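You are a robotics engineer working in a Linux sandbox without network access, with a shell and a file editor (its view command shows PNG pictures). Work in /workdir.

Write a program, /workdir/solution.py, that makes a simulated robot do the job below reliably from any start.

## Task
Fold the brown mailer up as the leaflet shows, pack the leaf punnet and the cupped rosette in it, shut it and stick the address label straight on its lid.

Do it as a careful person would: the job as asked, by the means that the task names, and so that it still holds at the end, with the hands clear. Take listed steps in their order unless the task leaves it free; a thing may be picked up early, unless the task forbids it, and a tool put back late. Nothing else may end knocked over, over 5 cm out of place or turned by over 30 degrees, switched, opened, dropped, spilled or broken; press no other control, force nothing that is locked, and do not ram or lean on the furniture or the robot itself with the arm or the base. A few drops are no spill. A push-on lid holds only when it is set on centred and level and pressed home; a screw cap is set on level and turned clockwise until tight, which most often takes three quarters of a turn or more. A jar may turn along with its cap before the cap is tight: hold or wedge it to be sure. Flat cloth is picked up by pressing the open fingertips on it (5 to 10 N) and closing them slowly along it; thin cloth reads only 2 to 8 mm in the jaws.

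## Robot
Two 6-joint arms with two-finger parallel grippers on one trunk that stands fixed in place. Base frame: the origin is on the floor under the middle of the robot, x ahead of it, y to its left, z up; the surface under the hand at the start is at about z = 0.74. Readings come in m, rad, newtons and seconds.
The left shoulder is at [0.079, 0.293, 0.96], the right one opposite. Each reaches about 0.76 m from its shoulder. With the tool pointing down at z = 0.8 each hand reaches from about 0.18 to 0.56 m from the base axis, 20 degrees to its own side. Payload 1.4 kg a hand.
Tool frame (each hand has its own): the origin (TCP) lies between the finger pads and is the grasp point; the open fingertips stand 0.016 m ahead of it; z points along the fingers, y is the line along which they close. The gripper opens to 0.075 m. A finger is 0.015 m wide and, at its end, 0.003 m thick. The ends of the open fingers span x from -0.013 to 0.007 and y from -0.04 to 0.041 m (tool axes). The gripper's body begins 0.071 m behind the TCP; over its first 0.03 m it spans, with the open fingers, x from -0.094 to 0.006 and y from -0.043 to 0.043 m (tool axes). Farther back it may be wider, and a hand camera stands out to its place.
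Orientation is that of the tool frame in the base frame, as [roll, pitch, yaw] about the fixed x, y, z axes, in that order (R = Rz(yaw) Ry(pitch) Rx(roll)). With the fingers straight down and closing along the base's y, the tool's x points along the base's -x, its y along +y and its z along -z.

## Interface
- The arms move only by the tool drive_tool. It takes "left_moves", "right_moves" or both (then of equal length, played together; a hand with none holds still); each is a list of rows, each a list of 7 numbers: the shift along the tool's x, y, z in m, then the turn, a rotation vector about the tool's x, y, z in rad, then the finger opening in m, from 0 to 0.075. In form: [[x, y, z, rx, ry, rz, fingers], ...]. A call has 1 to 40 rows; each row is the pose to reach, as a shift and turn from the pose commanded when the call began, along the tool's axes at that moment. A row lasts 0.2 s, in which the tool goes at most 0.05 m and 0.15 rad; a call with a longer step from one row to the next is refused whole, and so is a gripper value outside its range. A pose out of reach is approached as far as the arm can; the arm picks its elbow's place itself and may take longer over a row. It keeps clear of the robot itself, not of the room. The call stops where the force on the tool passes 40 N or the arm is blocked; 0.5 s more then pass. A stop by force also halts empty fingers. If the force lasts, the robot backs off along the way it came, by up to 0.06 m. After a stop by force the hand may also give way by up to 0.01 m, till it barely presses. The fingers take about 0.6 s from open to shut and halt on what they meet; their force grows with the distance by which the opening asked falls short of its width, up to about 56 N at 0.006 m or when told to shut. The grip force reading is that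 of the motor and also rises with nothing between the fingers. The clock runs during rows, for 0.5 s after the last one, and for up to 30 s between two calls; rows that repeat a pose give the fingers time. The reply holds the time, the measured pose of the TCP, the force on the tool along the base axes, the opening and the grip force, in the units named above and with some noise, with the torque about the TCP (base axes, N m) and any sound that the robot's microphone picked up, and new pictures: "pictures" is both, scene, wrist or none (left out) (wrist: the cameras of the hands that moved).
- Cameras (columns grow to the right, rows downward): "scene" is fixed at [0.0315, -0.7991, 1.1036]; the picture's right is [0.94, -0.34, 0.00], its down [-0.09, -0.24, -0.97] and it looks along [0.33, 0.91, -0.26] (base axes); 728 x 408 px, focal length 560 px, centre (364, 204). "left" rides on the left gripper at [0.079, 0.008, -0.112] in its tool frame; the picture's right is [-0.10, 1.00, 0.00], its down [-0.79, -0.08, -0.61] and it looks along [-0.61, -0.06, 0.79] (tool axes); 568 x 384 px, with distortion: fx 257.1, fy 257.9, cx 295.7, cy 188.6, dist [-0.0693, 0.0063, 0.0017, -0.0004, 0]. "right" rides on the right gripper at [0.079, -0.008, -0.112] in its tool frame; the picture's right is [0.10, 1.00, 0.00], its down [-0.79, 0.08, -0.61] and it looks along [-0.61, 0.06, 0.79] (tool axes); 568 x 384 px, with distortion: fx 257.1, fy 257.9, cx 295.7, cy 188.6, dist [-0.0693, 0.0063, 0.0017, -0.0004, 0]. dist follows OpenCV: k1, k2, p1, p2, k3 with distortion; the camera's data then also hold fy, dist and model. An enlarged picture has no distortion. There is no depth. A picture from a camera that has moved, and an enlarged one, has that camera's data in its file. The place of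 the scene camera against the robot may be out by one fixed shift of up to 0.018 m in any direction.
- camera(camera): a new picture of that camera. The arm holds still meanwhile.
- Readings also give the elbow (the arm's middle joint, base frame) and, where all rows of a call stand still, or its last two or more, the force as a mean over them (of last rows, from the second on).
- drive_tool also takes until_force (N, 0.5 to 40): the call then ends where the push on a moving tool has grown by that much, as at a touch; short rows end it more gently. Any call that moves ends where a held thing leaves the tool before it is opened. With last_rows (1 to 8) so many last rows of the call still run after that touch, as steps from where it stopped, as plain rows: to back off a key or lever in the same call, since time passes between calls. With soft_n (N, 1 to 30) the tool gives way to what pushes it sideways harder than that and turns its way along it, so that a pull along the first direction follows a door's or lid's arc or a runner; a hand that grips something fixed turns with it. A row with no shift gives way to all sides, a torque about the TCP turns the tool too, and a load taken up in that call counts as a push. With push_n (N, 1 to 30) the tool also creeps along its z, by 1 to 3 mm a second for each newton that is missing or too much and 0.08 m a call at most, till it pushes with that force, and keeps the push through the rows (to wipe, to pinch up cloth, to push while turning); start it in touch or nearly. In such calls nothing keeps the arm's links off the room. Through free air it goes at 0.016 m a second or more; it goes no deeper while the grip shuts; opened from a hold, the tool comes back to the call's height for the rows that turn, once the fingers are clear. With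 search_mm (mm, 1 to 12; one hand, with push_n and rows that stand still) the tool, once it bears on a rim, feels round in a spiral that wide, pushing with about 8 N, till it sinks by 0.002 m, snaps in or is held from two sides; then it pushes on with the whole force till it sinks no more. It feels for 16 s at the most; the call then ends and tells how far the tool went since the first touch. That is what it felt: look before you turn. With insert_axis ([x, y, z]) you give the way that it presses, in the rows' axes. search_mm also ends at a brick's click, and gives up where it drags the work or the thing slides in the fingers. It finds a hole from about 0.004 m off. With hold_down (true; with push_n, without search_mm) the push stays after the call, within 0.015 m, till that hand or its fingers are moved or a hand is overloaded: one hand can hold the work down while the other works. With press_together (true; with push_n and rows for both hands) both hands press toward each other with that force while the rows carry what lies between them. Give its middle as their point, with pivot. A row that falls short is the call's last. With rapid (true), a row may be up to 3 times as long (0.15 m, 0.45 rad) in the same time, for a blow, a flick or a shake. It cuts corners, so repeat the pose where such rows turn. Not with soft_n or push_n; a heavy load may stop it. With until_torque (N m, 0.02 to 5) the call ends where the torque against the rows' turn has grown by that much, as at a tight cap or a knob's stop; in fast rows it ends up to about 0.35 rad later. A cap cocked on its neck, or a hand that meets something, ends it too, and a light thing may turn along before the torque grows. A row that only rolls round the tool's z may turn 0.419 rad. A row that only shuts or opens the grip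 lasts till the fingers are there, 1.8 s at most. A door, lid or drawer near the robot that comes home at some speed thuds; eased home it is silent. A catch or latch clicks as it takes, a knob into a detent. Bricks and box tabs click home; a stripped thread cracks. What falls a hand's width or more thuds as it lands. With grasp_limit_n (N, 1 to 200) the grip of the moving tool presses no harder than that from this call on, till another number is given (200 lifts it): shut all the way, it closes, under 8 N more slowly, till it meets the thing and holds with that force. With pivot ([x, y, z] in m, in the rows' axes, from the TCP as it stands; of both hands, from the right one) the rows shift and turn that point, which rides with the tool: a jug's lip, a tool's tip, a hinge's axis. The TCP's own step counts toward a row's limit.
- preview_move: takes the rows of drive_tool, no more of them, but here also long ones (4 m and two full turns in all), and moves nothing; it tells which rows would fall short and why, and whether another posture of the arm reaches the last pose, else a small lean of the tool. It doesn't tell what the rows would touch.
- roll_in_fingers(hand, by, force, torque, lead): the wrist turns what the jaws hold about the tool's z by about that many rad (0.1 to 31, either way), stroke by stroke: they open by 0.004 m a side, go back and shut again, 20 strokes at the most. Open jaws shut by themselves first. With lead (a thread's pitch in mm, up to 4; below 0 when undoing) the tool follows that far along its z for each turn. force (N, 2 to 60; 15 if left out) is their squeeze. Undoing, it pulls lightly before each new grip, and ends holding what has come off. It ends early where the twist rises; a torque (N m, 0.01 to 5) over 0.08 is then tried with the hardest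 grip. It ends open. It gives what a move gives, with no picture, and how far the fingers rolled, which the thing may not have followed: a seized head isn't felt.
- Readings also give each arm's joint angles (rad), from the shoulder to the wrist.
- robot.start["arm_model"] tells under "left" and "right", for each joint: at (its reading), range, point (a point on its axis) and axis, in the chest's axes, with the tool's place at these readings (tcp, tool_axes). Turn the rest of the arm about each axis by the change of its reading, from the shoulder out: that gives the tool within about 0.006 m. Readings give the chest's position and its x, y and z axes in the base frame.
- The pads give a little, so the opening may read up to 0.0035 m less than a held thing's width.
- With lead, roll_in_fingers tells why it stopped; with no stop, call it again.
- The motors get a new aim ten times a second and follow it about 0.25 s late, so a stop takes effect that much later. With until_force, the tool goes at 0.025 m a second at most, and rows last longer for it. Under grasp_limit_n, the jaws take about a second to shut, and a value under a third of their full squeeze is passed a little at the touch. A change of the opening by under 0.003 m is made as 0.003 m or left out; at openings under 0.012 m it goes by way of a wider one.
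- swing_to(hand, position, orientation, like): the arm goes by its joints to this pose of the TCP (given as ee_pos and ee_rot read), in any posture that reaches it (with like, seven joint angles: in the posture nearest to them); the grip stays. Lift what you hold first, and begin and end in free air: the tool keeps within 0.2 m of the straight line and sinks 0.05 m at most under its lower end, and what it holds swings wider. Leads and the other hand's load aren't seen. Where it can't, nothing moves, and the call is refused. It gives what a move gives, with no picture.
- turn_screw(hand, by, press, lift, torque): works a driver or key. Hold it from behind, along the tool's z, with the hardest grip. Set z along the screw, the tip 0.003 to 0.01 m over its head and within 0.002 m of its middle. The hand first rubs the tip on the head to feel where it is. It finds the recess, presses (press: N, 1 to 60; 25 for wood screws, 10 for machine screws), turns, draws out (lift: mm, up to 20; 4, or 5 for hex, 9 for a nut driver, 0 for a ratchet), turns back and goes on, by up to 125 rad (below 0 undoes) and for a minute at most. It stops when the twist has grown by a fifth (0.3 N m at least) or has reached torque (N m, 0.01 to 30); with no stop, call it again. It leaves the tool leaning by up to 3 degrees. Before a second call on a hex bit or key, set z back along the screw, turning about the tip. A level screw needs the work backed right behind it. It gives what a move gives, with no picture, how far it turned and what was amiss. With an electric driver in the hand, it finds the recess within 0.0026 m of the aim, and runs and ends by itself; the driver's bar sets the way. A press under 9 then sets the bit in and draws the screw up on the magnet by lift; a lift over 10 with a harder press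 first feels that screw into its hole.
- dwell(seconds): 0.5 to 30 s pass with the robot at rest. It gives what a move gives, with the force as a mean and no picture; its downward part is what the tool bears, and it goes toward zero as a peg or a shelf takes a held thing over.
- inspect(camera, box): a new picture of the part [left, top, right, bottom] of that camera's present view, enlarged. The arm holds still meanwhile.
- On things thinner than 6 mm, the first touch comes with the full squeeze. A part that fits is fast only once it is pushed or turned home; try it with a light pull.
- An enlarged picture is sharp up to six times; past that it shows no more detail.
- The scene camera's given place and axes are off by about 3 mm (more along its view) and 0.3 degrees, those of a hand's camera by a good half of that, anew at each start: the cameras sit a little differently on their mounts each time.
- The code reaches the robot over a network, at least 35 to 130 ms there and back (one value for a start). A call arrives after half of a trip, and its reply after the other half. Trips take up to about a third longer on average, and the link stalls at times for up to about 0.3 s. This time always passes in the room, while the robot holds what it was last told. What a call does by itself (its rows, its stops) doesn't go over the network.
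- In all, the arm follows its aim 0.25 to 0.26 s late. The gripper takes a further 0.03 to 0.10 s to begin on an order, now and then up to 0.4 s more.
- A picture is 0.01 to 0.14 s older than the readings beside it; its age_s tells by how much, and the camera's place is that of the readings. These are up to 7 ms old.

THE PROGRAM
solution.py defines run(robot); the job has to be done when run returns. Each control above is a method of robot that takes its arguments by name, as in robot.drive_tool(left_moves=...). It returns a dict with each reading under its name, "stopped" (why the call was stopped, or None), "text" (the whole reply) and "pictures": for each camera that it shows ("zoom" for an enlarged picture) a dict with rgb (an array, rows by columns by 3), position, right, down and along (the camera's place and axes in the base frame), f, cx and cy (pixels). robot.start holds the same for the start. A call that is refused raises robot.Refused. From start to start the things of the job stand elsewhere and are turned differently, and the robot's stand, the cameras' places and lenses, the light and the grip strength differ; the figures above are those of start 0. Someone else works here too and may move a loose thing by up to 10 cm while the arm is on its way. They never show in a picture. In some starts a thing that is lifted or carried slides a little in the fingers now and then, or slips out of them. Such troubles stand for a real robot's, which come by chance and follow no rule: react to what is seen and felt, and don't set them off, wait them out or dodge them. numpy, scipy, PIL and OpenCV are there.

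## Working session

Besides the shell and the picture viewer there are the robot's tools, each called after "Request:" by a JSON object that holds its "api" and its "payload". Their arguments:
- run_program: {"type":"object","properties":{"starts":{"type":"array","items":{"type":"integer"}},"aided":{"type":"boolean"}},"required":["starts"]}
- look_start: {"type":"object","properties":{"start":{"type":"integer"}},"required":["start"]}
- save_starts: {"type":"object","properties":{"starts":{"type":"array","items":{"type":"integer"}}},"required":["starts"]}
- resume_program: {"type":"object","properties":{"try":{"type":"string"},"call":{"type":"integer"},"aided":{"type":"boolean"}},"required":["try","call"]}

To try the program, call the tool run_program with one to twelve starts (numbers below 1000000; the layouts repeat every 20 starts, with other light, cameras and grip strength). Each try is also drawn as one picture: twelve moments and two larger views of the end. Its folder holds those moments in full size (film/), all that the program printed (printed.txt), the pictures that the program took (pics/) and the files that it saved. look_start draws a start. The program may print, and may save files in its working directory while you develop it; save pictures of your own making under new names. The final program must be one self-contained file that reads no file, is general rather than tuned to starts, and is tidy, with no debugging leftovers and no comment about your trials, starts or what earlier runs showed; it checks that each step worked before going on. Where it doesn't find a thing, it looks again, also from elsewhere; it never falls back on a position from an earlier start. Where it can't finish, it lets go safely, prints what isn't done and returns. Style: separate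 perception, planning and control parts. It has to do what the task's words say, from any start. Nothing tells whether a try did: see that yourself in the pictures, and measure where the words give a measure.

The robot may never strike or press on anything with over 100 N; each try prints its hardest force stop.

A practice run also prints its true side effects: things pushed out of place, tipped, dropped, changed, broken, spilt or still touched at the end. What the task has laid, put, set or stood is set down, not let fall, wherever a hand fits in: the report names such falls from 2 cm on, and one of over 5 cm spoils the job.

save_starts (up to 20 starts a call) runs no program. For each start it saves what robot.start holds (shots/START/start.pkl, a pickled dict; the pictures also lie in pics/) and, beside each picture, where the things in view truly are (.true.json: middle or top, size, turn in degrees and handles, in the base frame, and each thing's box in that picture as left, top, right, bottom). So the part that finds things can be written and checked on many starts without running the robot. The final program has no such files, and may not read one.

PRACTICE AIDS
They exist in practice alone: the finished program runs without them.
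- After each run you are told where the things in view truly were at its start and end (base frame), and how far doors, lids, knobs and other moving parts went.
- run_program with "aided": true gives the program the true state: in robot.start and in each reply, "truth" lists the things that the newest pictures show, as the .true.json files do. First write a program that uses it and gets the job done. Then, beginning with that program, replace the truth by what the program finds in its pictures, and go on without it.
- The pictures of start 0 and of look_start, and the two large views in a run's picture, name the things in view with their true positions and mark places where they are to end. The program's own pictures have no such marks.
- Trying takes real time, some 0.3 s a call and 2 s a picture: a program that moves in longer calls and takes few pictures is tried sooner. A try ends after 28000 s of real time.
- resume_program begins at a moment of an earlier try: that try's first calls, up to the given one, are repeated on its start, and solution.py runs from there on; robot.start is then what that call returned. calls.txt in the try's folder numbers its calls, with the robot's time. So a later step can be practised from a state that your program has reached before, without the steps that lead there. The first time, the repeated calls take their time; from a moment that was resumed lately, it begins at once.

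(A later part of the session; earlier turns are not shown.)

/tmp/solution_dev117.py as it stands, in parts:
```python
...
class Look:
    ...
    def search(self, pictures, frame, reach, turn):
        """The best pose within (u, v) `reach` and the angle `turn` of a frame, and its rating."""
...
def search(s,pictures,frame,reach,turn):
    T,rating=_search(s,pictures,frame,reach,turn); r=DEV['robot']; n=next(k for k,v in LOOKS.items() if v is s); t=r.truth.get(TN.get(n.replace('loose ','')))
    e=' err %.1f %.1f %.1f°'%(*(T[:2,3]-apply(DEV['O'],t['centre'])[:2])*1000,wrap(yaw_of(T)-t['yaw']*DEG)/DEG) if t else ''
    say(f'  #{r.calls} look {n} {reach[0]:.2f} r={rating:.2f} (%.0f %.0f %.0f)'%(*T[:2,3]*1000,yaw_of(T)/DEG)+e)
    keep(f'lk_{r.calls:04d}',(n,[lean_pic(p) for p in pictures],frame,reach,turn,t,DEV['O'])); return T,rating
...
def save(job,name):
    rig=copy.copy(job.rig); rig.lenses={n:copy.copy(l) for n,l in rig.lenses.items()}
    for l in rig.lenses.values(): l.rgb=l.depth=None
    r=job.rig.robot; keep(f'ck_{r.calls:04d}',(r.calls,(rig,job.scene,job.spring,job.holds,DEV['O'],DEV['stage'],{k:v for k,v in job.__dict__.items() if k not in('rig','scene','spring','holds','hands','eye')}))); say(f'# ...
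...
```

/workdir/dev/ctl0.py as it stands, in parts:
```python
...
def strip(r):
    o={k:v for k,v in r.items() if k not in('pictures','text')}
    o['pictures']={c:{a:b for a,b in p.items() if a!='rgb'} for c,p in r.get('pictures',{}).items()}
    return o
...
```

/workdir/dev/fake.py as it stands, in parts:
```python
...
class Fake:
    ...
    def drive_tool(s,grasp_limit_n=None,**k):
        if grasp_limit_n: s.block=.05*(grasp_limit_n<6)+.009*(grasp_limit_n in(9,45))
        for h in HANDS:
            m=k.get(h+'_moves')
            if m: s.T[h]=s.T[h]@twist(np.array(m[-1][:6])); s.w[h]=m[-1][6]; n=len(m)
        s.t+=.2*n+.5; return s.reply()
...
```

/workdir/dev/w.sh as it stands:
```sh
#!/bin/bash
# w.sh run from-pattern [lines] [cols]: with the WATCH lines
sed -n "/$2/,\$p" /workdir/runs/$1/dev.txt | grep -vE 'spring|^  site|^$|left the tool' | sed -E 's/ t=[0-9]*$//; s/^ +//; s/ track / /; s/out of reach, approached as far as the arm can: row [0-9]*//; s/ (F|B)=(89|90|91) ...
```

```bash
cd /workdir/dev; cat > q33.py <<'EOF'
import re,sys,glob,subprocess
for run in sys.argv[1:]:
  for d in sorted(glob.glob(f'/workdir/runs/{run}_start*')):
    L=open(d+'/dev.txt').read().splitlines(); t=open(d+'/log.txt').read()
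    calls={int(m[1]):m[2] for m in re.finditer(r'^#(\d+) (.*?)(?=^#\d+ |\Z)',t,re.S|re.M)}
    out=[]
    for i,l in enumerate(L):
        m=re.match(r' +#(\d+) \S+ / (-?)(48|38),-49,33 lag (\S+) w(\d+) (\S+)',l)
        if m:
            h='left' if m[2] else 'right'; c=int(m[1])+1
            while 'drive_tool' not in calls[c].split('\n')[0]: c+=1
            g=lambda k,c:float(re.search(h+k+r': (\S+)',calls[c])[1])
            out.append(f"{m[6]} lag {m[4]} w{g('_grip_width',c)*1000:.1f} g{g('_grip_force',c):.0f}")
    print(d[-11:],' | '.join(out))
EOF
python3 q33.py 114 117 | cut -c1-330
```

```text
114_start23 F=76 lag -8,17,13 w5.7 g6 | F=83 lag -5,19,12 w3.0 g9 | F=90 lag 2,1,-1 w2.1 g55
114_start24 F=86 lag -10,16,15 w2.6 g52 | F=90 lag 3,2,-1 w2.2 g52 | F=90 lag -0,-1,-1 w2.2 g52
114_start25 F=78 lag -10,16,11 w5.4 g6 | F=78 lag -10,18,11 w4.8 g6
114_start27 F=86 lag 18,13,14 w2.4 g60 | F=90 lag -4,0,-1 w2.0 g60
114_start28 
114_start33 F=84 lag 11,22,13 w2.4 g60 | F=90 lag -0,1,1 w0.0 g34 | F=90 lag -0,1,1 w2.4 g59
114_start34 F=83 lag 12,15,13 w3.2 g6 | F=90 lag -0,1,-1 w2.2 g55
114_start35 F=85 lag 7,19,8 w2.4 g53 | F=90 lag -1,-1,0 w2.1 g52
114_start36 F=73 lag -9,13,12 w6.6 g10 | F=72 lag -9,13,12 w6.6 g10 | F=81 lag -5,23,12 w3.5 g12
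114_start37 F=85 lag 12,19,14 w2.6 g56 | F=90 lag -1,2,-0 w2.0 g56
114_start38 F=85 lag 7,10,12 w3.1 g13 | F=74 lag 5,18,7 w7.1 g7 | F=84 lag 7,24,10 w3.1 g18
114_start39 F=73 lag -9,12,12 w7.0 g10 | F=78 lag -9,14,13 w5.3 g10 | F=74 lag -9,12,11 w6.7 g7 | F=72 lag -8,10,10 w7.7 g8 | F=86 lag -9,15,11 w2.6 g36 | F=85 lag -9,21,12 w2.6 g52 | F=90 lag 0,-1,-4 w2.2 g52
117_start40 F=82 lag -14,21,15 w3.1 g8
117_start41 F=68 lag -8,11,11 w7.8 g15 | F=74 lag -8,12,10 w6.6 g10 | F=71 lag -7,12,11 w7.2 g11 | F=83 lag -9,19,14 w3.0 g21 | F=75 lag -3,18,9 w6.6 g6 | F=84 lag -8,19,15 w2.7 g25 | F=90 lag 2,3,1 w2.1 g54
117_start42 F=86 lag -16,16,13 w2.7 g57 | F=90 lag 0,1,-0 w2.2 g57
117_start45 F=85 lag -11,21,11 w2.7 g51 | F=90 lag 1,1,-0 w2.0 g52
117_start46 F=73 lag -8,12,12 w7.0 g8 | F=71 lag -8,13,12 w7.0 g9 | F=71 lag -8,11,9 w8.1 g7 | F=84 lag -7,21,12 w2.9 g25 | F=90 lag 1,0,-0 w2.2 g53
117_start48 F=86 lag -14,17,13 w2.5 g55 | F=85 lag -6,19,8 w2.7 g21
117_start49 F=86 lag -8,13,9 w2.3 g55 | F=90 lag 2,-0,0 w2.0 g60
117_start50 F=72 lag -8,16,9 w7.9 g6 | F=85 lag -10,23,12 w2.4 g57 | F=87 lag -5,11,12 w2.6 g44 | F=90 lag 1,1,-1 w0.0 g44 | F=90 lag 1,2,1 w2.2 g57
117_start51 F=72 lag 8,13,11 w6.7 g10 | F=69 lag 7,13,12 w7.5 g13 | F=71 lag 9,14,12 w7.0 g12 | F=85 lag 7,16,11 w3.0 g10 | F=90 lag -1,-2,-3 w2.2 g55 | F=91 lag 2,-4,-5 w2.0 g55
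117_start52 F=81 lag -9,20,16 w3.0 g24 | F=84 lag -6,23,14 w2.7 g24 | F=90 lag 1,1,0 w2.2 g56
117_start56 F=81 lag -10,17,17 w3.1 g20 | F=81 lag -8,11,12 w4.5 g6 | F=90 lag 2,2,0 w2.2 g50
117_start58 F=73 lag 7,11,12 w7.0 g8 | F=75 lag 6,10,11 w6.4 g9 | F=71 lag 6,7,14 w7.0 g12 | F=70 lag 9,10,13 w7.0 g12 | F=73 lag 8,12,12 w6.4 g9 | F=74 lag 8,12,12 w6.4 g9
```

```bash
cd /workdir/dev; for s in 40 41 42 45 46 48 49 50 51 52 56 58; do echo "$s: $(grep 'spring back' ../runs/117_start$s/dev.txt | cut -c15-40 | tr '\n' ';') B@track: $(sed -n '/spring back/,$p' ../runs/117_start$s/dev.txt | grep -E 'track|^#[0-9]+ (roll|straighten)' | sed -E 's/.* B[=?]([0-9]+).*/\1/; s/^#[0-9]+ (roll|straighten).*/[\1]/' | head -16 | tr '\n' ' ')"; done; ./w.sh 117_start40 '#269 roll' 22 150
```

```text
40: top 146 rest 88.7 share 0.; B@track: 83 84 84 [roll] 79 [roll] 79 [roll] 79 [roll] 80 [roll] 80 [roll] 80 
41: top 146 rest 89.7 share 0.; B@track: 88 86 85 84 88 88 [roll] 87 86 [roll] 84 84 [roll] 89 89 90 
42: top 146 rest 88.5 share 0.; B@track: 84 81 81 [roll] 89 89 90 90 [roll] [straighten] 88 88 89 90 89 90 
45: top 146 rest 88.8 share 0.; B@track: 84 88 88 [roll] 89 89 90 90 [roll] [straighten] 88 89 90 89 90 90 
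46: top 146 rest 89.0 share 0.; B@track: 87 85 85 84 83 86 86 [roll] 84 89 89 90 90 [roll] [straighten] 88 
48: top 146 rest 87.4 share 0.; B@track: 82 87 87 [roll] 85 81 81 [roll] 81 [roll] 81 [roll] 81 [roll] 81 [roll] 
49: top 146 rest 90.5 share 0.; B@track: 86 85 85 [roll] 84 [roll] 85 [roll] 85 [roll] 89 89 90 90 [roll] [straighten] 
50: top 146 rest 87.1 share 0.; B@track: 85 82 87 87 87 [roll] 85 82 88 89 89 90 90 [roll] 90 90 
51: top 146 rest 89.8 share 0.; B@track: 87 86 86 82 86 86 [roll] 85 89 89 90 90 [roll] [straighten] 88 89 
52: top 146 rest 89.0 share 0.; B@track: 84 88 87 [roll] 85 83 89 89 90 90 [roll] [straighten] 88 89 90 89 
56: top 146 rest 87.9 share 0.; B@track: 84 87 87 [roll] 85 82 89 89 90 90 [roll] [straighten] 88 89 90 89 
58: top 146 rest 87.7 share 0.; B@track: 85 83 82 81 80 80 
#269 roll left
#272 left stroke on left inner cost 5.5 
#278 -180,-25,-40 / -203,-34,-9 lag -1,-0,0 w0 F=79 B=84 lo=6 lt=3 li=3 ro=3 rbe=-12 (384 -44 17 -80.6) tilt u3 v13 
#282 -196,1,-6 / -191,-8,-3 lag 7,-1,6 w0 F=93 B?84 lo=91 lt=9 li=8 rbe=-12 (380 -56 1 -81.4) 
#284 -188,2,-6 / -192,-8,-3 lag 1,8,6 w65 F=93 B=87 lo=91 lt=20 li=10 ro=3 rbe=-12 (386 -62 4 -85.4) tilt u3 v-0 
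#286 -198,9,-4 / -198,-8,-3 lag 1,7,6 w66 F=93 B=79 lo=90 lt=69 li=23 rbe?-14 (382 -62 1 -83.0) 
#288 -197,10,-3 / -198,-6,-3 lag 8,7,27 w61 F=93 B=79 lo=90 lt=69 li=23 rbe?-14 (382 -62 0 -82.6) 
#290 -199,4,-2 / -198,-5,-3 lag -1,1,-1 w36 B=79 lt=63 rbe=-12 (382 -62 -0 -82.6) 
#292 -197,4,-1 / -197,-5,-2 lag 3,1,3 w18 B=79 lt=63 li=106 rbe=-12 (382 -62 -0 -82.6) 
flat w8.6 moved 0.5 calls 1
flat w8.6 moved -1.8 calls 1
flat w8.6 moved -0.7 calls 1
#315 left stroke on base cost 0.5 
#317 -75,-4,69 / -80,-10,65 lag 5,-3,4 w0 F=92 B=79 lo=52 lt=38 li=80 rbe=-12 (382 -59 -0 -80.7) 
#319 -79,-14,102 / -80,-25,100 lag 1,2,2 w0 F=92 B=79 lo=52 lt=35 li=72 rbe=-12 (382 -59 0 -80.7) 
#328 l3 s=0.51 F=92 B=79 lo?52 lt=35 li=72 rbe=-12 (382 -59 0 -80.7) | -0.5 0.7 -1.0 0.4° F-3  
#328 roll left
#328 left stroke on left inner cost 2.4 
#331 -135,-5,-3 / -131,-8,-2 lag -1,3,5 w55 F=92 B=79 lo=91 lt=35 li=72 rbe?-13 (382 -59 0 -80.7) 
#333 -132,-5,-1 / -131,-8,-2 lag 1,3,2 w46 F=92 B=79 lt=37 li=79 lfe=102 rbe?-13 (382 -59 0 -80.7) 
#335 -202,-8,-4 / -198,-6,-3 lag -0,-3,-1 w46 F=92 B=79 lt=43 rbe=-12 (382 -59 0 -80.8) 
#337 -202,-7,-2 / -198,-5,-3 lag -5,-3,-3 w36 B=79 lt=53 li=110 rbe=-12 (382 -59 0 -80.8) 
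```

```bash
cd /workdir; cat > solution.py <<'EOF'
def run(robot):
    def g(name, w, rows=5, **k):
        r = robot.drive_tool(left_moves=[[0, 0, 0, 0, 0, 0, w]] * rows, **k)
        print(name, "w %.1f g %.1f" % (r["left_grip_width"] * 1000, r["left_grip_force"]), [round(x * 1000) for x in r["left_ee_pos"]])
        return r["left_grip_width"]
    g("same", 0)
    g("limit100", 0, grasp_limit_n=100)
    g("limit200", 0, grasp_limit_n=200)
    g("1mm", 0.001)
    g("0", 0)
    w = g("3.5mm", 0.0035)
    w = g("0", 0)
    for _ in range(3):
        g("loosen", w + 0.004)
        w = g("0", 0)
EOF
```

```text
(no output)
```

Request:
{"api": "resume_program", "payload": {"try": "117_start58", "call": 228}}

```text
start 58: the program ran to its end; ended at 661 s after 13 calls; force stops 0; side effects: post box front is still touched; picture: runs/119_start58/film.png
truly, at the start (base frame, m): brown mailer middle [0.255, 0.098, 0.741], turned -87.0 degrees; leaf punnet middle [0.408, 0.406, 0.76], turned 63.0 degrees; brown mailer inside top [0.259, 0.098, 0.743], turned -87.0 degrees; cupped rosette middle [0.318, 0.451, 0.763], turned 63.0 degrees; address label middle [0.303, -0.256, 0.815], turned -101.0 degrees; brown mailer right outer wall middle [0.26, -0.017, 0.741], turned to -0.0 degrees (shut 90.0, open 0.0); brown mailer right wall top middle [0.262, -0.052, 0.741], turned to -0.0 degrees (shut 90.0, open 0.0); brown mailer right back ear middle [0.338, 0.0, 0.741], turned to 0.0 degrees (shut 90.0, open 0.0); brown mailer right inner wall middle [0.263, -0.086, 0.741], turned to -0.0 degrees (shut 90.0, open 0.0); brown mailer right front ear middle [0.181, -0.007, 0.741], turned to -0.0 degrees (shut 90.0, open 0.0); brown mailer left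 inner wall middle [0.247, 0.281, 0.741], turned to -0.0 degrees (shut 90.0, open 0.0); brown mailer back wall middle [0.336, 0.101, 0.741], turned to -0.0 degrees (shut 90.0, open 0.0); brown mailer left wall top middle [0.248, 0.248, 0.741], turned to -0.0 degrees (shut 90.0, open 0.0); brown mailer front wall middle [0.175, 0.094, 0.741], turned to 0.0 degrees (shut 90.0, open 0.0); brown mailer right lid wing middle [0.418, 0.01, 0.741], turned to 0.0 degrees (shut 90.0, open 0.0); brown mailer left outer wall middle [0.25, 0.213, 0.741], turned to -0.0 degrees (shut 90.0, open 0.0)
truly, at the end (base frame, m): brown mailer middle [0.318, 0.073, 0.747], turned -85.0 degrees; leaf punnet middle [0.408, 0.406, 0.76], turned 63.0 degrees; brown mailer inside top [0.323, 0.073, 0.748], turned -85.0 degrees; cupped rosette middle [0.318, 0.451, 0.763], turned 63.0 degrees; address label middle [0.303, -0.256, 0.815], turned -101.0 degrees; brown mailer left front ear middle [0.258, 0.169, 0.783], turned to -1.4 degrees (shut 90.0, open 0.0); brown mailer front wall middle [0.268, 0.068, 0.784], turned to 78.9 degrees (shut 90.0, open 0.0); brown mailer left outer wall middle [0.308, 0.187, 0.748], turned to 0.7 degrees (shut 90.0, open 0.0); brown mailer left wall top middle [0.305, 0.222, 0.748], turned to -0.0 degrees (shut 90.0, open 0.0); brown mailer left back ear middle [0.374, 0.179, 0.767], turned to -11.3 degrees (shut 90.0, open 0.0); brown mailer back wall middle [0.38, 0.078, 0.771], turned to 72.8 degrees (shut 90.0, open 0.0); brown mailer left inner wall middle [0.302, 0.256, 0.748], turned to -0.0 degrees (shut 90.0, open 0.0); brown mailer left lid wing middle [0.403, 0.176, 0.842], turned to 1.1 degrees (shut 90.0, open 0.0); brown mailer right front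 ear middle [0.276, -0.033, 0.783], turned to -1.3 degrees (shut 90.0, open 0.0); brown mailer lid middle [0.412, 0.081, 0.843], turned to -0.2 degrees (shut 90.0, open 0.0); brown mailer right outer wall middle [0.328, -0.042, 0.747], turned to 0.1 degrees (shut 90.0, open 0.0)
truly, parts that move: brown mailer right outer wall turns from 90 (shut) to 0 (open) degrees: -0 at the start, -0 to 4.6 on the way, 0.1 at the end; brown mailer right wall top turns from 90 (shut) to 0 (open) degrees: -0 at the start, -0.2 to -0 on the way, -0.2 at the end; brown mailer right back ear turns from 90 (shut) to 0 (open) degrees: 0 at the start, -25.6 to 0.4 on the way, -11.4 at the end; brown mailer right inner wall turns from 90 (shut) to 0 (open) degrees: -0 at the start, -0 to 0.3 on the way, 0.2 at the end; brown mailer right front ear turns from 90 (shut) to 0 (open) degrees: -0 at the start, -7.1 to -0 on the way, -1.3 at the end; brown mailer left inner wall turns from 90 (shut) to 0 (open) degrees: -0 at the start, -0 to -0 on the way, -0 at the end; brown mailer back wall turns from 90 (shut) to 0 (open) degrees: -0 at the start, -0 to 147.1 on the way, 72.8 at the end; brown mailer left wall top turns from 90 (shut) to 0 (open) degrees: -0 at the start, -0 to -0 on the way, -0 at the end
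same w 7.0 g 8.2 [262, 128, 793]
limit100 w 7.0 g 8.2 [262, 128, 793]
limit200 w 7.0 g 8.1 [262, 128, 793]
1mm w 7.0 g 8.3 [261, 128, 793]
0 w 7.0 g 7.5 [261, 128, 793]
3.5mm w 4.2 g 12.9 [261, 127, 795]
0 w 2.6 g 53.0 [261, 127, 795]
loosen w 8.0 g 1.8 [261, 128, 795]
0 w 2.9 g 15.5 [261, 127, 795]
loosen w 7.7 g 2.1 [263, 127, 796]
0 w 2.6 g 16.9 [263, 127, 796]
loosen w 6.1 g 2.0 [262, 127, 796]
0 w 2.2 g 53.1 [262, 127, 796]
```

```bash
cd /workdir/dev; for s in 41 42 45 46 48 49 50 51 52 56; do echo "== $s"; awk '/^#[0-9]+ roll/{n++} n==1' ../runs/117_start$s/dev.txt | sed 's/^ *//' | grep -vE "^flat|stroke on base|site|~~" | sed -E 's/ (rbe|lbe|rfe|lfe|ro|rw|lw)[=?]-?[0-9]+//g' | cut -c1-120 | head -9; done
```

```text
== 41
#312 roll left t=869
#312 bring right (415 -100 -105)
#318 track r2 s=0.49 F=50 B=87 L=5 (394 -78 -0 -80.6) | 0.1 -0.2 0.2 0.0°    
#323 48,-63,43 / 48,-49,33 lag -3,18,9 w7 F=75 B=86 L=5 (392 -78 0 -82.3) 
TROUBLE the front wall is not between the fingers
#341 track r5 s=0.48 F=48 B=86 L=5 (393 -79 0 -81.5) | -0.1 -0.3 -0.2 -0.0°    
== 42
#247 roll left t=648
#250 left stroke on left inner cost 5.1 
#256 -209,-26,-14 / -203,-34,-9 lag -5,-2,-3 w0 F=76 B=81 L?5 (381 -31 14 -84.8) tilt u-1 v14 
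#260 -197,-3,-3 / -191,-8,-3 lag 9,2,6 w0 F=90 B?81 L=5 lo=90 lt=6 li=6 (383 -31 0 -85.4) 
#262 -187,-9,-5 / -192,-8,-3 lag -8,6,4 w65 F=91 B?85 L?6 lo=90 lt=8 li=7 (390 -37 2 -90.3) 
#264 -191,-6,-6 / -198,-8,-3 lag -1,5,1 w66 F=90 B=81 L=5 lo=91 lt=85 li=14 (388 -36 -0 -88.6) 
#266 -192,-7,-4 / -198,-6,-3 lag 1,3,2 w62 F=90 B=82 L?6 lo=90 lt=86 li=43 (388 -36 -0 -88.6) 
#268 -194,-10,-3 / -198,-5,-3 lag 1,-0,2 w36 F=90 B=82 L?5 lo=89 lt=89 li=69 (388 -36 -0 -88.6) 
#270 -194,-10,0 / -197,-5,-2 lag 7,0,4 w19 F=90 B=82 L?6 lt=83 (388 -36 -0 -88.3) 
== 45
#265 roll left t=681
#268 left stroke on left inner cost 7.6 
#274 -207,-21,-13 / -203,-34,-9 lag -2,-1,-1 w0 F=76 B=83 (389 -50 13 -85.2) tilt u0 v15 
#278 -200,-0,-4 / -191,-8,-3 lag 10,1,9 w0 F=90 B?83 lo=90 lt=7 li=6 (391 -50 0 -85.7) 
#280 -205,-3,-7 / -192,-8,-3 lag 16,-0,5 w66 F=90 B?82 lo=90 lt=32 li=12 (391 -50 -0 -85.6) 
#282 -203,-2,-6 / -198,-8,-3 lag 6,0,-1 w66 F=90 B=83 lo=90 lt=85 li=12 (391 -50 0 -85.7) 
#284 -200,-2,-5 / -198,-6,-3 lag 2,-2,-1 w60 F=90 B=83 lo=88 lt=91 li=38 (391 -50 -0 -85.7) 
#286 -196,-1,-4 / -198,-5,-3 lag 1,-2,1 w36 F=90 B=83 lo=89 lt=91 li=64 (391 -50 0 -85.6) 
!! 287 stopped in row 5 (left hand): the held thing left the tool; the commanded pose is now the measured one []
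== 46
#330 roll left t=877
#330 bring right (440 -40 -110)
#343 track l4 s=0.48 F=89 B=84 L=6 (444 -40 0 -108.9) | -0.8 1.0 -1.0 -0.2°    
#346 left stroke on left inner cost 3.6 
#352 -211,-29,-14 / -203,-34,-9 lag -4,0,2 w0 F=77 B=83 L?6 (439 -43 12 -109.5) tilt u0 v13 
#356 -197,-8,-5 / -191,-8,-3 lag 13,-1,6 w0 F=90 B?83 L=6 lo=90 lt=7 li=6 (441 -44 0 -110.0) 
#358 -204,-9,-6 / -192,-8,-3 lag 18,-1,5 w66 F=90 B?83 L=6 lo=90 lt=32 li=12 (441 -44 0 -110.0) 
#360 -201,-9,-5 / -198,-8,-3 lag 6,-3,-2 w66 F=90 B=83 L=6 lo=89 lt=88 li=12 (441 -44 0 -110.0) 
#362 -200,-9,-3 / -198,-6,-3 lag 4,-4,-3 w62 F=90 B=83 L?6 lo=89 lt=92 li=38 (441 -44 -0 -110.0) 
== 48
#257 roll left t=685
#257 bring right (403 -20 -90)
#263 track r2 s=0.52 F=51 B=85 (408 -25 0 -81.0) | -1.0 1.7 -0.5 -0.1°    
!! 265 stopped in row 16 (right hand): the held thing left the tool; the commanded pose is now the measured one []
#267 46,-53,41 / 48,-49,33 lag -6,19,8 w3 F=85 B=81 (398 -22 0 -81.5) 
#279 track l2 s=0.48 F=90 B=81 (395 -23 0 -90.1) | -0.5 0.5 -0.2 0.3°    
#282 left stroke on left inner cost 3.5 
#287 -216,-30,-9 / -203,-34,-9 lag -5,-0,-0 w0 F=81 B=80 lo=3 (385 -32 11 -91.4) tilt u-2 v10 
#291 -196,-3,-7 / -191,-8,-3 lag 11,-3,5 w0 F=92 B?80 lo=89 lt=7 li=6 (387 -31 -0 -91.3) 
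== 49
#311 roll left t=783
#314 left stroke on left inner cost 6.7 
#319 -211,-27,-10 / -203,-34,-9 lag -7,-1,-4 w0 F=78 B=84 L?5 (394 -47 12 -79.9) tilt u-1 v12 
#323 -198,-3,-3 / -191,-8,-3 lag 12,2,6 w0 F=89 B?84 L=5 lo=89 lt=12 li=6 (397 -46 0 -80.2) 
#325 -207,-6,-6 / -192,-8,-3 lag 17,-0,5 w66 F=89 B=84 L=5 lo=90 lt=34 li=12 (397 -46 -0 -80.1) 
#327 -206,-6,-6 / -198,-8,-3 lag 5,-2,-1 w67 F=89 B=84 L=5 lo=87 lt=88 li=12 (397 -46 0 -80.1) 
#329 -203,-5,-5 / -198,-6,-3 lag 2,-2,0 w61 F=89 B=84 L=5 lo=87 lt=82 li=47 (397 -46 0 -80.2) 
#331 -197,-5,-3 / -198,-5,-3 lag -2,-3,-1 w36 F=89 B=84 L?5 lo=89 lt=95 li=63 (397 -46 -0 -80.1) 
!! 332 stopped in row 5 (left hand): the held thing left the tool; the commanded pose is now the measured one []
== 50
#313 roll left t=803
#313 bring right (415 -0 -70)
#319 track r2 s=0.52 F=50 B=85 (418 -47 -0 -77.0) | 0.0 0.1 -0.4 0.1°    
!! 324 stopped in row 16 (right hand): the held thing left the tool; the commanded pose is now the measured one []
#326 50,-52,44 / 48,-49,33 lag -5,11,12 w3 F=87 B=82 (396 -46 0 -77.6) 
#338 track l2 s=0.54 F=90 B=82 (409 -2 0 -70.9) | -0.2 1.2 -0.8 0.4°    
#341 left stroke on left inner cost 4.2 
#347 -216,-30,-12 / -203,-34,-9 lag -4,1,-0 w0 F=79 B=81 lo=4 (412 -10 12 -70.2) tilt u-2 v11 
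#351 -198,-8,-3 / -191,-8,-3 lag 7,-1,7 w0 F=90 B?81 lo=84 lt=7 li=7 (413 -9 -0 -70.6) 
== 51
#384 roll right t=966
#384 bring left (390 180 -70)
#392 track r2 s=0.55 F=88 B=85 L=4 (398 181 0 -70.0) | -0.8 0.2 -0.7 -0.1°    
#394 right stroke on right inner cost 4.9 
#400 201,-20,-28 / 203,-34,-9 lag 8,2,-3 w0 F=72 B=84 L?5 (397 171 18 -70.3) tilt u-2 v18 
#404 197,-2,-6 / 191,-8,-3 lag -11,1,6 w0 F=88 B?84 L=4 rt=9 ri=8 (393 180 -0 -69.8) 
#406 206,-5,-7 / 192,-8,-3 lag -19,-2,3 w66 F=88 B?84 L=4 rt=37 ri=12 (392 180 -0 -69.8) 
#408 202,-6,-7 / 198,-8,-3 lag -2,-4,-6 w66 F=88 B=84 L?4 rt=92 ri=12 (392 180 -0 -69.8) 
#410 201,-4,-5 / 198,-6,-3 lag -1,-4,-3 w60 F=88 B=84 L?4 rt=92 ri=38 (392 180 -0 -69.8) 
== 52
#257 roll left t=642
#257 bring right (415 -60 -110)
#263 track r2 s=0.50 F=49 B?85 (376 -81 -0 -84.6) | 0.6 1.0 -0.3 0.3°    
#268 49,-55,47 / 48,-49,33 lag -6,23,14 w3 F=84 B=84 (369 -76 0 -84.5) 
#280 track l2 s=0.45 F=90 B=83 (403 -51 0 -110.2) | -0.9 -0.5 -0.1 -0.0°    
#282 left stroke on left inner cost 3.7 
#288 -206,-35,-14 / -203,-34,-9 lag 0,-1,-1 w0 F=75 B=82 (404 -53 12 -110.1) tilt u-0 v13 
#292 -197,-19,-4 / -191,-8,-3 lag 11,-0,5 w0 F=88 B?82 lo=90 lt=7 li=6 (410 -55 0 -112.1) 
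#294 -202,-18,-7 / -192,-8,-3 lag 15,0,1 w66 F=88 B?82 lo=90 lt=34 li=12 (410 -55 -0 -112.0) 
== 56
#255 roll left t=622
#255 bring right (403 -60 -70)
#261 track r2 s=0.50 F=50 B?85 (389 -79 -0 -79.3) | -0.2 0.3 -0.7 0.1°    
#265 47,-58,44 / 48,-49,33 lag -8,11,12 w4 F=81 B=84 (375 -78 0 -81.0) 
#277 track l2 s=0.52 F=90 B=82 (398 -66 0 -70.8) | -1.0 1.0 -0.5 -0.2°    
#280 left stroke on left inner cost 5.5 
#287 -211,-27,-15 / -203,-34,-9 lag -6,-4,-6 w0 F=77 B=81 (394 -67 13 -69.7) tilt u-1 v13 
#291 -200,-1,-4 / -191,-8,-3 lag 14,2,8 w0 F=89 B?81 lo=90 lt=9 li=8 (397 -66 0 -69.6) 
#293 -211,-1,-6 / -192,-8,-3 lag 22,2,5 w66 F=89 B?81 lo=90 lt=35 li=13 (397 -66 0 -69.6) 
```

```bash
cd /workdir; ls runs/119_start58 runs/119_start58/film; python3 -c "
from PIL import Image
import glob
f=sorted(glob.glob('/workdir/runs/119_start58/film/*'))
im=[Image.open(x).convert('RGB') for x in (f[0],f[-1])]
print([i.size for i in im])
W=Image.new('RGB',(1400,480)); 
for k,i in enumerate(im): W.paste(i.resize((700,int(700*i.height/i.width))),(700*k,0))
W.save('/tmp/a.png')"
```

```text
runs/119_start58:
calls.txt
film
film.png
printed.txt
solution.py

runs/119_start58/film:
00_0s.png
01_32s.png
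02_55s.png
03_89s.png
04_126s.png
05_159s.png
06_205s.png
07_253s.png
08_315s.png
09_425s.png
10_503s.png
11_661s.png
[(640, 400), (640, 400)]
```

```bash
cd /workdir; tail -15 runs/119_start58/calls.txt; python3 -c "
from PIL import Image
i=Image.open('/workdir/runs/119_start58/film.png'); print(i.size); w,h=i.size; i.crop((0,int(h*.58),w,h)).resize((1500,int(1500*h*.42/w))).save('/tmp/a.png')"
```

```text
227 618.3 s inspect
228 619.9 s drive_tool
229 621.5 s drive_tool
230 623.0 s drive_tool
231 624.5 s drive_tool
232 630.9 s drive_tool
233 637.3 s drive_tool
234 638.7 s drive_tool
235 640.5 s drive_tool
236 642.5 s drive_tool
237 648.9 s drive_tool
238 650.9 s drive_tool
239 657.2 s drive_tool
240 659.5 s drive_tool
241 661.2 s drive_tool
(1280, 1000)
```

View /tmp/a.png

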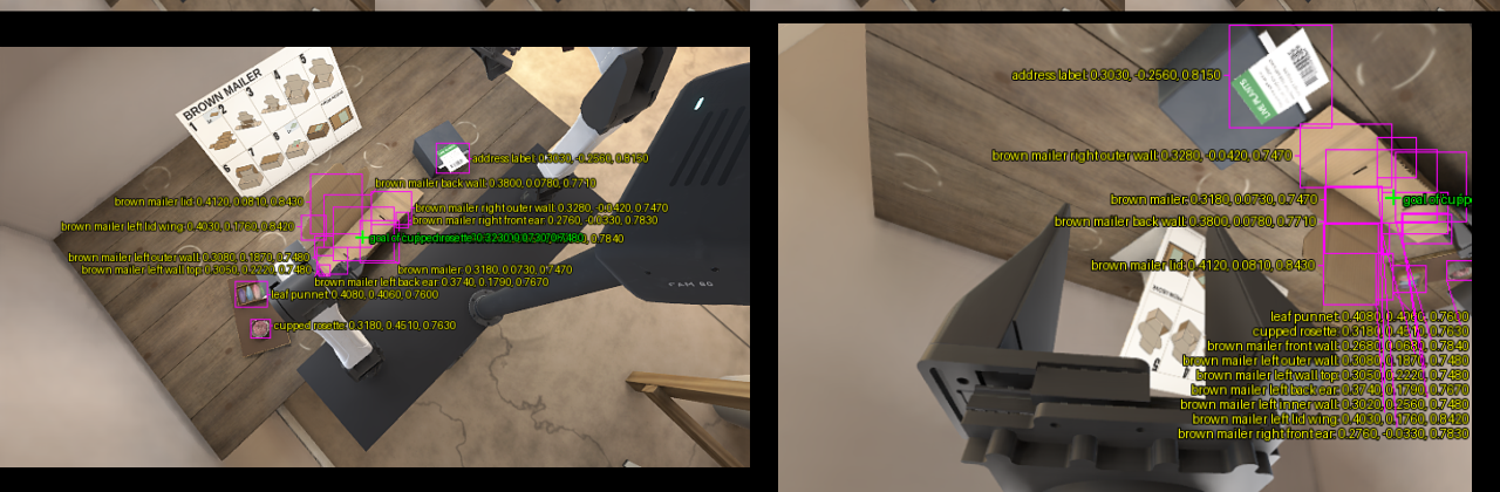

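```bash
cd /workdir/dev; for s in 45 56 42 40 49; do echo "== $s"; awk '/^#[0-9]+ set_ear/{n++} n==1' ../runs/117_start$s/dev.txt | sed 's/^ *//' | grep -vE "^flat|stroke on|site|~~|!!" | sed -E 's/ (rbe|rfe|lfe|ro|rw|lw)[=?]-?[0-9]+//g' | cut -c1-120 | head -12; done; echo; for s in 49; do awk '/^#[0-9]+ roll/{n++} n>=1&&n<=4' ../runs/117_start$s/dev.txt | sed 's/^ *//' | grep -vE "stroke on|site|!!" | sed -E 's/ (rbe|ro|rw|lw)[=?]-?[0-9]+//g' | cut -c1-130 | tail -n +8 | head -48; done
```

```text
== 45
#212 set_ear left back t=528
#212 bring right (403 -40 -85)
#216 47,-53,43 / 48,-49,33 lag -11,21,11 w3 F=85 B=85 lbe?-13 (338 6 0 -86.7) 
#227 track l2 s=0.52 F=90 B=84 lbe?-13 (393 -48 0 -85.2) | -0.1 1.0 -0.6 -0.1°    
#235 -118,62,-12 / -117,63,-12 lag -1,-0,-0 w38 F=90 B=84 lbe=-13 (393 -48 0 -85.2) 
#237 -101,78,-2 / -106,78,-2 lag -1,5,-0 w26 F=90 B=83 lbe=131 (393 -48 0 -85.2) 
#240 -101,79,-2 / -104,77,-2 lag 1,4,2 w13 F=90 B=90 lbe=159 (395 -49 0 -86.8) 
#242 -105,108,-46 / -110,104,-45 lag 2,1,2 w38 F=90 B=88 lbe=94 (395 -49 -0 -86.4) 
#247 track l2 s=0.51 F=90 B=88 lbe?96 (395 -49 0 -86.4) | -0.9 0.5 -0.4 0.0°    
spring left back ear top 150 rest 95.8 share 0.678
== 56
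#201 set_ear left back t=468
#201 bring right (378 -80 -85)
#205 49,-58,49 / 48,-49,33 lag -10,17,17 w3 F=81 B=86 lbe?-12 (329 -42 0 -77.3) 
#217 track l2 s=0.50 F=89 B=84 lbe?-12 (368 -84 0 -85.1) | -0.6 0.9 -0.3 -0.1°    
#226 -117,64,-14 / -117,63,-12 lag 1,0,1 w38 F=89 B=84 lbe=-12 (368 -84 0 -85.0) 
#228 -101,76,-3 / -106,78,-2 lag -1,3,-2 w24 F=89 B=84 lbe=137 (367 -84 0 -84.5) 
#231 -102,80,-2 / -104,77,-2 lag 2,4,2 w13 F=89 B=90 lbe=162 (370 -85 0 -86.2) 
#233 -102,105,-46 / -110,104,-45 lag 1,-1,-1 w38 F=89 B=87 lbe=95 (368 -84 -0 -85.0) 
#236 track l2 s=0.51 F=89 B=87 lbe=95 (368 -84 0 -85.0) | 0.3 0.8 -0.4 -0.1°    
spring left back ear top 151 rest 95.2 share 0.670
== 42
#197 set_ear left back t=499
#197 bring right (390 -20 -85)
#201 46,-53,45 / 48,-49,33 lag -16,16,13 w3 F=86 B=85 L=5 lbe?-14 (341 38 0 -93.9) 
#211 track l2 s=0.54 F=90 B=84 L=5 lbe?-14 (383 -30 0 -85.1) | -1.3 1.0 -0.3 0.1°    
#218 -119,63,-13 / -117,63,-12 lag 0,0,0 w38 F=90 B=84 L?5 lbe=-14 (383 -30 0 -85.2) 
#220 -98,77,-3 / -106,78,-2 lag -1,7,-1 w26 F=90 B=82 L=5 lbe=133 (383 -30 -0 -85.2) 
#223 -98,79,-2 / -104,77,-2 lag -1,8,2 w13 F=90 B=81 L=5 lbe=160 (384 -31 -0 -85.8) 
#225 -103,104,-49 / -110,104,-45 lag 1,7,1 w38 F=90 B?81 L?5 lbe=95 (384 -31 -0 -85.8) 
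#228 track l2 s=0.54 F=90 B=81 L=5 lbe=95 (384 -30 0 -85.7) | 0.8 0.5 -0.2 0.0°    
spring left back ear top 150 rest 95.9 share 0.678
== 40
#213 set_ear left back t=530
#213 bring right (403 -40 -80)
#218 47,-58,47 / 48,-49,33 lag -14,21,15 w3 F=82 B=85 lbe?-13 (336 32 -0 -85.9) 
#228 track l2 s=0.49 F=89 B=83 lbe?-13 (391 -58 0 -80.0) | -1.0 0.5 -0.6 0.2°    
#238 -117,63,-13 / -117,63,-12 lag 1,0,-0 w38 F=89 B=83 lbe=-12 (391 -58 0 -80.1) 
#240 -102,78,-3 / -106,78,-2 lag 1,4,0 w26 F=90 B=83 lbe=134 (390 -58 0 -80.0) 
#244 -100,79,-3 / -104,77,-2 lag 1,3,2 w14 F=89 B=88 lbe=159 (391 -59 0 -80.6) 
#246 -103,107,-48 / -110,104,-45 lag 2,3,2 w38 F=90 B=84 lbe=95 (391 -59 0 -80.1) 
#249 track l2 s=0.53 F=90 B=84 lbe=95 (391 -59 -0 -80.2) | -0.8 0.4 -0.6 0.3°    
spring left back ear top 150 rest 94.6 share 0.669
== 49
#253 set_ear left back t=612
#253 bring right (403 -40 -80)
#258 49,-52,41 / 48,-49,33 lag -8,13,9 w2 F=86 B=87 L=6 lbe?-19 (313 -51 0 -84.9) 
#269 track l2 s=0.51 F=89 B=86 L=6 lbe?-19 (398 -45 0 -80.6) | -0.6 0.4 -0.3 0.2°    
#278 -117,63,-14 / -117,63,-12 lag -0,-0,-0 w38 F=89 B=86 L?6 lbe=-16 (397 -45 -0 -80.5) 
#280 -103,77,-2 / -106,78,-2 lag 1,6,0 w26 F=89 B=82 L=5 lbe=132 (397 -45 0 -80.5) 
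#283 -101,79,-1 / -104,77,-2 lag 0,6,2 w14 F=89 B=83 L=5 lbe=157 (398 -45 0 -80.7) 
#285 -104,105,-46 / -110,104,-45 lag 1,4,2 w38 F=89 B=85 L?5 lbe=94 (398 -45 0 -80.7) 
#288 track l2 s=0.53 F=89 B=85 L=5 lbe=94 (398 -45 0 -80.7) | 1.8 -0.3 -0.3 0.1°    
spring left back ear top 149 rest 93.7 share 0.670

#334 -197,-4,-2 / -197,-5,-2 lag 4,-2,2 w18 F=89 B=85 L?5 lt=80 (397 -46 -0 -80.1) 
flat w8.6 moved 0.9 calls 1
flat w8.6 moved -0.9 calls 1
flat w8.6 moved -0.3 calls 1
#359 -78,-9,69 / -80,-10,65 lag 1,-2,4 w0 F=89 B=84 L=5 lt=71 li=106 (397 -45 -0 -79.7) 
#361 -78,-21,100 / -80,-25,100 lag 2,1,0 w0 F=89 B=84 L=5 lt=70 li=107 (397 -45 -0 -79.7) 
#370 track l3 s=0.58 F=89 B=84 L=5 lo?51 lt=48 li=65 lfe?96 lbe?94 (397 -45 0 -79.6) | 0.8 0.2 -0.7 0.0° lt-5   
#370 roll left t=911
#373 -137,-5,-1 / -131,-8,-2 lag -1,2,6 w54 F=88 B=84 L=5 lo=90 lt=48 li=65 lfe=95 lbe=92 (397 -45 0 -79.6) 
#375 -132,-6,0 / -131,-8,-2 lag 2,2,2 w46 F=88 B=84 L=5 lo=91 lt=51 li=66 lfe=97 lbe=93 (398 -45 0 -79.6) 
#377 -205,-10,-5 / -198,-6,-3 lag -2,-3,-5 w46 F=88 B=84 L=5 lt=60 li=77 (398 -45 0 -79.6) 
#379 -202,-10,-3 / -198,-5,-3 lag -9,-5,-5 w36 F=88 B=84 L?5 lt=69 li=98 (398 -45 -0 -79.6) 
#381 -199,-5,-3 / -197,-5,-2 lag 3,-0,1 w18 F=88 B=84 L?5 lt=72 li=97 (398 -45 0 -79.6) 
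flat w8.6 moved 0.4 calls 1
flat w8.6 moved -0.7 calls 1
flat w8.6 moved -0.4 calls 1
#406 -75,-10,68 / -80,-10,65 lag 5,-0,4 w0 F=88 B=85 L=5 lo=52 lt=51 li=68 lfe=89 lbe=90 (398 -44 0 -79.5) 
#408 -78,-24,100 / -80,-25,100 lag 1,1,1 w0 F=89 B=85 L=5 lo=52 lt=50 li=66 lfe=89 lbe=90 (398 -44 -0 -79.5) 
#417 track l3 s=0.56 F=89 B=85 L=5 lo?52 lt=50 li=66 lfe?95 lbe?94 (398 -44 0 -79.4) | 0.1 0.4 -0.8 0.2°    
#417 roll left t=1021
#420 -137,-5,-2 / -131,-8,-2 lag -0,2,6 w54 F=88 B=85 L=5 lo=90 lt=50 li=66 lfe=94 lbe=92 (398 -44 -0 -79.5) 
#422 -131,-6,0 / -131,-8,-2 lag 2,2,1 w46 F=88 B=85 L=5 lo=90 lt=50 li=67 lfe=95 lbe=92 (398 -44 0 -79.5) 
#424 -203,-9,-6 / -198,-6,-3 lag -1,-3,-4 w47 F=88 B=85 L=5 lt=59 li=78 (398 -44 -0 -79.5) 
#426 -201,-9,-4 / -198,-5,-3 lag -6,-4,-4 w35 F=88 B=85 L?5 lt=69 (398 -44 -0 -79.5) 
#428 -200,-4,-3 / -197,-5,-2 lag 4,1,0 w18 F=88 B=85 L?5 lt=72 li=98 (398 -44 0 -79.5) 
flat w8.6 moved 0.9 calls 1
flat w8.6 moved -0.9 calls 1
flat w8.6 moved -0.3 calls 1
#453 -76,-10,68 / -80,-10,65 lag 4,-1,3 w0 F=88 B=85 L=5 lo=52 lt=51 li=68 lfe=89 lbe=90 (398 -43 0 -79.4) 
#455 -78,-23,100 / -80,-25,100 lag 2,1,0 w0 F=88 B=85 L=5 lo=51 lt=50 li=66 lfe=89 lbe=89 (398 -43 -0 -79.1) 
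#464 track l3 s=0.56 F=88 B=85 L=5 lo?51 lt=50 li=66 lfe?95 lbe?94 (398 -43 0 -79.1) | 0.4 0.4 -0.8 0.1°    
#464 roll left t=1131
#467 -137,-5,-2 / -131,-8,-2 lag -1,3,6 w54 F=88 B=85 L=5 lo=90 lt=50 li=66 lfe=94 lbe=92 (398 -43 -0 -79.1) 
#469 -132,-5,1 / -131,-8,-2 lag 2,3,2 w46 F=88 B=85 L=5 lo=90 lt=50 li=66 lfe=96 lbe=93 (398 -43 0 -79.4) 
#471 -205,-11,-5 / -198,-6,-3 lag -3,-5,-4 w46 F=88 B=85 L=5 lt=60 li=78 (398 -43 -0 -79.5) 
#473 -201,-10,-3 / -198,-5,-3 lag -9,-5,-5 w37 F=88 B=85 L?5 lt=70 (398 -43 -0 -79.4) 
#475 -201,-8,-3 / -197,-5,-2 lag 3,-3,-1 w18 F=88 B=85 L?5 lt=73 li=98 (398 -43 -0 -79.4) 
flat w8.6 moved 0.3 calls 1
flat w8.6 moved -0.4 calls 1
flat w8.6 moved -0.3 calls 1
~~ 499 heard: click
#500 -75,-12,68 / -80,-10,65 lag 4,-1,3 w0 F=88 B=89 L=5 (399 -43 -0 -79.4) 
#502 -80,-25,100 / -80,-25,100 lag -0,0,1 w0 F=88 B=89 L=5 (398 -43 -0 -79.4) 
#514 track l5 s=0.57 F=88 B=89 L=5 (398 -43 -0 -79.2) | 0.3 1.0 -0.9 0.1° lfe+6 li+6 lt-6   
#514 set_ear right back t=1242
#514 bring left (403 40 -100)
#521 -36,-50,32 / -38,-49,33 lag 2,-0,0 w2 F=90 B=89 L=5 (398 -43 0 -78.9) 
#531 track r2 s=0.47 F=90 B=89 L=5 (402 43 0 -100.4) | 0.7 3.8 -0.2 -1.0° li+5 lt-4   
```

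```bash
cd /workdir/dev; cat > q34.py <<'EOF'
import re,sys,glob
rows=[]
for run in sys.argv[1:]:
  for d in sorted(glob.glob(f'/workdir/runs/{run}_start*')):
    t=open(d+'/dev.txt').read(); latched=0
    for blk in re.split(r'(?m)^(?=#\d+ )',t):
        m=re.match(r'#(\d+) roll (\w)',blk)
        if not m: continue
        s=m[2]; L=blk.splitlines(); fl=[i for i,l in enumerate(L) if 'flat w' in l]
        if not fl: print(d[-11:],m[1],s,'no flat',[l.strip()[:60] for l in L if 'TROUBLE' in l]); continue
        W=[l for l in L[:fl[0]] if re.match(r' +#\d+ \S+ / ',l)]
        g=lambda l,k:(re.search(' '+k+r'[=?](-?\d+)',l) or [0,'90'])[1]
        ck=[i for i,l in enumerate(L) if 'click' in l]
        when='-' if not ck else 'ridge' if any('stroke on base' in l for l in L[fl[0]:ck[0]]) else sum(i<ck[0] for i in fl)
        w=W[-1]
        rows.append((latched,str(when),f"{d[-11:]} {m[1]} {s} {'2nd' if latched else '1st'} click {when:5} B{g(w,'B')} F{g(w,'F')} lt",' '.join(g(x,s+'t') for x in W[-4:]),'li',g(w,s+'i'),'pt',w.split()[1],'lag',w.split()[5],'flat',' '.join(re.search(r'w(\S+)',L[i])[1] for i in fl)))
        latched|=bool(ck)
for r in sorted(rows,key=lambda r:r[:2]):
    if not r[0] or r[1]!='1': print(*r[2:])
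print(sum(r[0] and r[1]=='1' for r in rows),'second sides at once')
EOF
python3 q34.py 114 117
```

```text
114_start23 406 r no flat []
114_start24 422 r no flat []
114_start25 297 l no flat []
114_start27 528 l no flat []
114_start33 432 l no flat []
114_start34 432 l no flat []
114_start37 428 l no flat []
114_start38 337 r no flat []
114_start38 402 r no flat ['TROUBLE a move was stopped: stopped in row 3 (left hand): th']
114_start38 417 r no flat ['TROUBLE the front wall is not between the fingers']
114_start39 491 r no flat []
117_start41 312 l no flat ['TROUBLE the front wall is not between the fingers']
117_start41 498 r no flat []
117_start42 366 r no flat []
117_start45 369 r no flat []
117_start46 464 r no flat []
117_start49 571 r no flat []
117_start51 512 l no flat []
117_start52 406 r no flat []
117_start56 382 r no flat []
114_start25 363 l 1st click -     B77 F89 lt 42 47 58 57 li 112 pt -201,-5,-3 lag 4,-0,1 flat 8.5 8.5 8.2
114_start25 409 l 1st click -     B77 F89 lt 41 46 58 60 li 110 pt -200,-5,-2 lag 3,-0,0 flat 8.5 8.2 8.2
114_start25 455 l 1st click -     B78 F89 lt 42 48 58 60 li 110 pt -201,-4,-0 lag 1,1,-1 flat 8.5 8.5 8.5
114_start25 501 l 1st click -     B79 F89 lt 42 47 57 60 li 109 pt -200,-4,-3 lag 3,2,0 flat 8.5 8.5 8.5
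114_start25 546 l 1st click -     B79 F89 lt 42 47 61 62 li 108 pt -200,-5,-3 lag 3,-0,1 flat 8.5 8.5 8.5
114_start27 293 r 1st click -     B79 F89 lt 82 80 79 78 li 90 pt 198,-16,-1 lag -3,-4,1 flat 8.5 8.5 8.5
114_start27 358 r 1st click -     B80 F91 lt 48 54 63 66 li 104 pt 201,-9,-1 lag -2,-4,-1 flat 8.5 8.5 8.5
114_start27 418 r 1st click -     B89 F90 lt 80 li 99 pt 199,-8,-7 lag -1,-2,-2 flat 8.8 8.5 8.5
114_start38 448 r 1st click -     B80 F88 lt 41 47 55 59 li 111 pt 202,-6,-0 lag -3,-1,-2 flat 8.5 8.5 8.5
114_start38 506 r 1st click -     B80 F88 lt 41 47 54 59 li 112 pt 203,-7,-0 lag -3,-2,-2 flat 8.5 8.5 8.5
114_start38 552 r 1st click -     B80 F88 lt 41 48 56 59 li 111 pt 203,-6,-0 lag -3,-1,-1 flat 8.5 8.5 8.5
117_start40 269 l 1st click -     B79 F91 lt 69 69 63 63 li 106 pt -197,4,-1 lag 3,1,3 flat 8.6 8.6 8.6
117_start40 328 l 1st click -     B79 F91 lt 37 43 53 55 li 114 pt -201,-3,0 lag 2,1,0 flat 8.2 8.2 8.2
117_start40 377 l 1st click -     B79 F91 lt 37 40 51 54 li 115 pt -201,-5,1 lag 2,0,1 flat 8.2 8.2 8.2
117_start40 426 l 1st click -     B79 F91 lt 38 42 53 55 li 115 pt -201,-5,1 lag 1,0,1 flat 8.2 8.2 8.2
117_start40 475 l 1st click -     B80 F91 lt 38 42 53 55 li 115 pt -201,-5,0 lag 2,0,1 flat 8.2 8.2 8.2
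117_start40 522 l 1st click -     B80 F91 lt 38 42 52 55 li 116 pt -203,-4,0 lag 1,1,-1 flat 8.2 8.2 8.2
117_start41 345 l 1st click -     B84 F89 lt 79 90 87 91 li 7 pt -163,-8,-3 lag 4,-4,44 flat 0.0
117_start48 257 l 1st click -     B80 F91 lt 64 70 76 74 li 90 pt -196,3,0 lag 8,0,3 flat 8.7 8.6 8.5
117_start48 341 l 1st click -     B81 F91 lt 44 49 56 60 li 109 pt -201,-8,-1 lag 2,-3,-1 flat 8.4 8.4 8.4
117_start48 386 l 1st click -     B81 F91 lt 44 49 57 61 li 109 pt -201,-8,-2 lag 3,-3,-1 flat 8.5 8.4 8.4
117_start48 433 l 1st click -     B81 F91 lt 44 50 57 61 li 109 pt -202,-6,-1 lag 1,-1,-1 flat 8.4 8.4 8.4
117_start48 478 l 1st click -     B81 F91 lt 44 50 58 61 li 109 pt -202,-6,-1 lag 1,-1,-1 flat 8.4 8.5 8.5
117_start48 523 l 1st click -     B81 F91 lt 44 49 58 61 li 109 pt -202,-6,-1 lag 2,-2,-1 flat 8.4 8.5 8.5
117_start49 311 l 1st click -     B85 F89 lt 88 82 95 80 li 90 pt -197,-4,-2 lag 4,-2,2 flat 8.6 8.6 8.6
117_start49 370 l 1st click -     B84 F88 lt 51 60 69 72 li 97 pt -199,-5,-3 lag 3,-0,1 flat 8.6 8.6 8.6
117_start49 417 l 1st click -     B85 F88 lt 50 59 69 72 li 98 pt -200,-4,-3 lag 4,1,0 flat 8.6 8.6 8.6
114_start27 599 l 1st click     0 B89 F90 lt 80 li 100 pt -197,-3,-7 lag 0,1,2 flat 8.8
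114_start24 314 l 1st click     1 B81 F90 lt 85 80 87 76 li 90 pt -198,-11,-2 lag 3,-2,1 flat 8.6
117_start45 265 l 1st click     1 B83 F90 lt 85 91 91 75 li 90 pt -197,1,-3 lag 4,-0,2 flat 8.5
117_start56 255 l 1st click     1 B82 F89 lt 84 87 87 76 li 90 pt -195,0,-2 lag 2,0,3 flat 8.5
117_start41 398 l 1st click     2 B85 F89 lt 93 94 96 70 li 109 pt -193,-1,-6 lag 0,3,6 flat 8.7 8.7
114_start23 291 l 1st click     3 B82 F90 lt 86 76 89 81 li 90 pt -197,6,-1 lag 3,-1,1 flat 8.5 8.5 8.5
114_start35 289 r 1st click     3 B83 F90 lt 88 89 90 77 li 90 pt 198,-8,-0 lag -4,-2,1 flat 8.4 8.8 8.8
114_start39 356 l 1st click     3 B82 F90 lt 83 84 88 82 li 90 pt -196,-2,1 lag 4,-2,2 flat 8.6 8.6 8.6
117_start52 257 l 1st click     3 B83 F88 lt 88 89 91 76 li 103 pt -198,-14,-5 lag 0,0,-0 flat 8.6 8.6 8.6
114_start33 294 r 1st click ridge B83 F90 lt 85 91 91 78 li 90 pt 195,-2,-1 lag -9,1,4 flat 8.9 8.6 8.6
114_start34 301 r 1st click ridge B83 F90 lt 87 90 91 78 li 90 pt 199,-3,-0 lag -2,-1,-0 flat 8.6 8.6 8.6
114_start37 299 r 1st click ridge B84 F91 lt 86 94 94 80 li 90 pt 195,-2,-1 lag -7,-1,3 flat 8.7 8.7 8.7
117_start42 247 l 1st click ridge B82 F90 lt 85 86 89 83 li 90 pt -194,-10,0 lag 7,0,4 flat 8.6 8.6 8.6
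117_start46 330 l 1st click ridge B84 F90 lt 88 92 92 90 li 90 pt -195,-6,0 lag 7,-2,3 flat 8.6 8.8 8.8
117_start49 464 l 1st click ridge B85 F88 lt 50 60 70 73 li 98 pt -201,-8,-3 lag 3,-3,-1 flat 8.6 8.6 8.6
117_start50 313 l 1st click ridge B81 F90 lt 86 78 90 78 li 90 pt -195,-4,-2 lag 10,1,3 flat 8.8 8.6 8.6
117_start51 384 r 1st click ridge B84 F88 lt 92 92 94 77 li 90 pt 199,-2,-2 lag -3,-1,0 flat 8.5 8.5 8.8
117_start50 477 r 2nd click     0 B90 F90 lt 95 98 98 79 li 100 pt 198,-2,-5 lag 0,0,-1 flat 8.8
1 second sides at once
```

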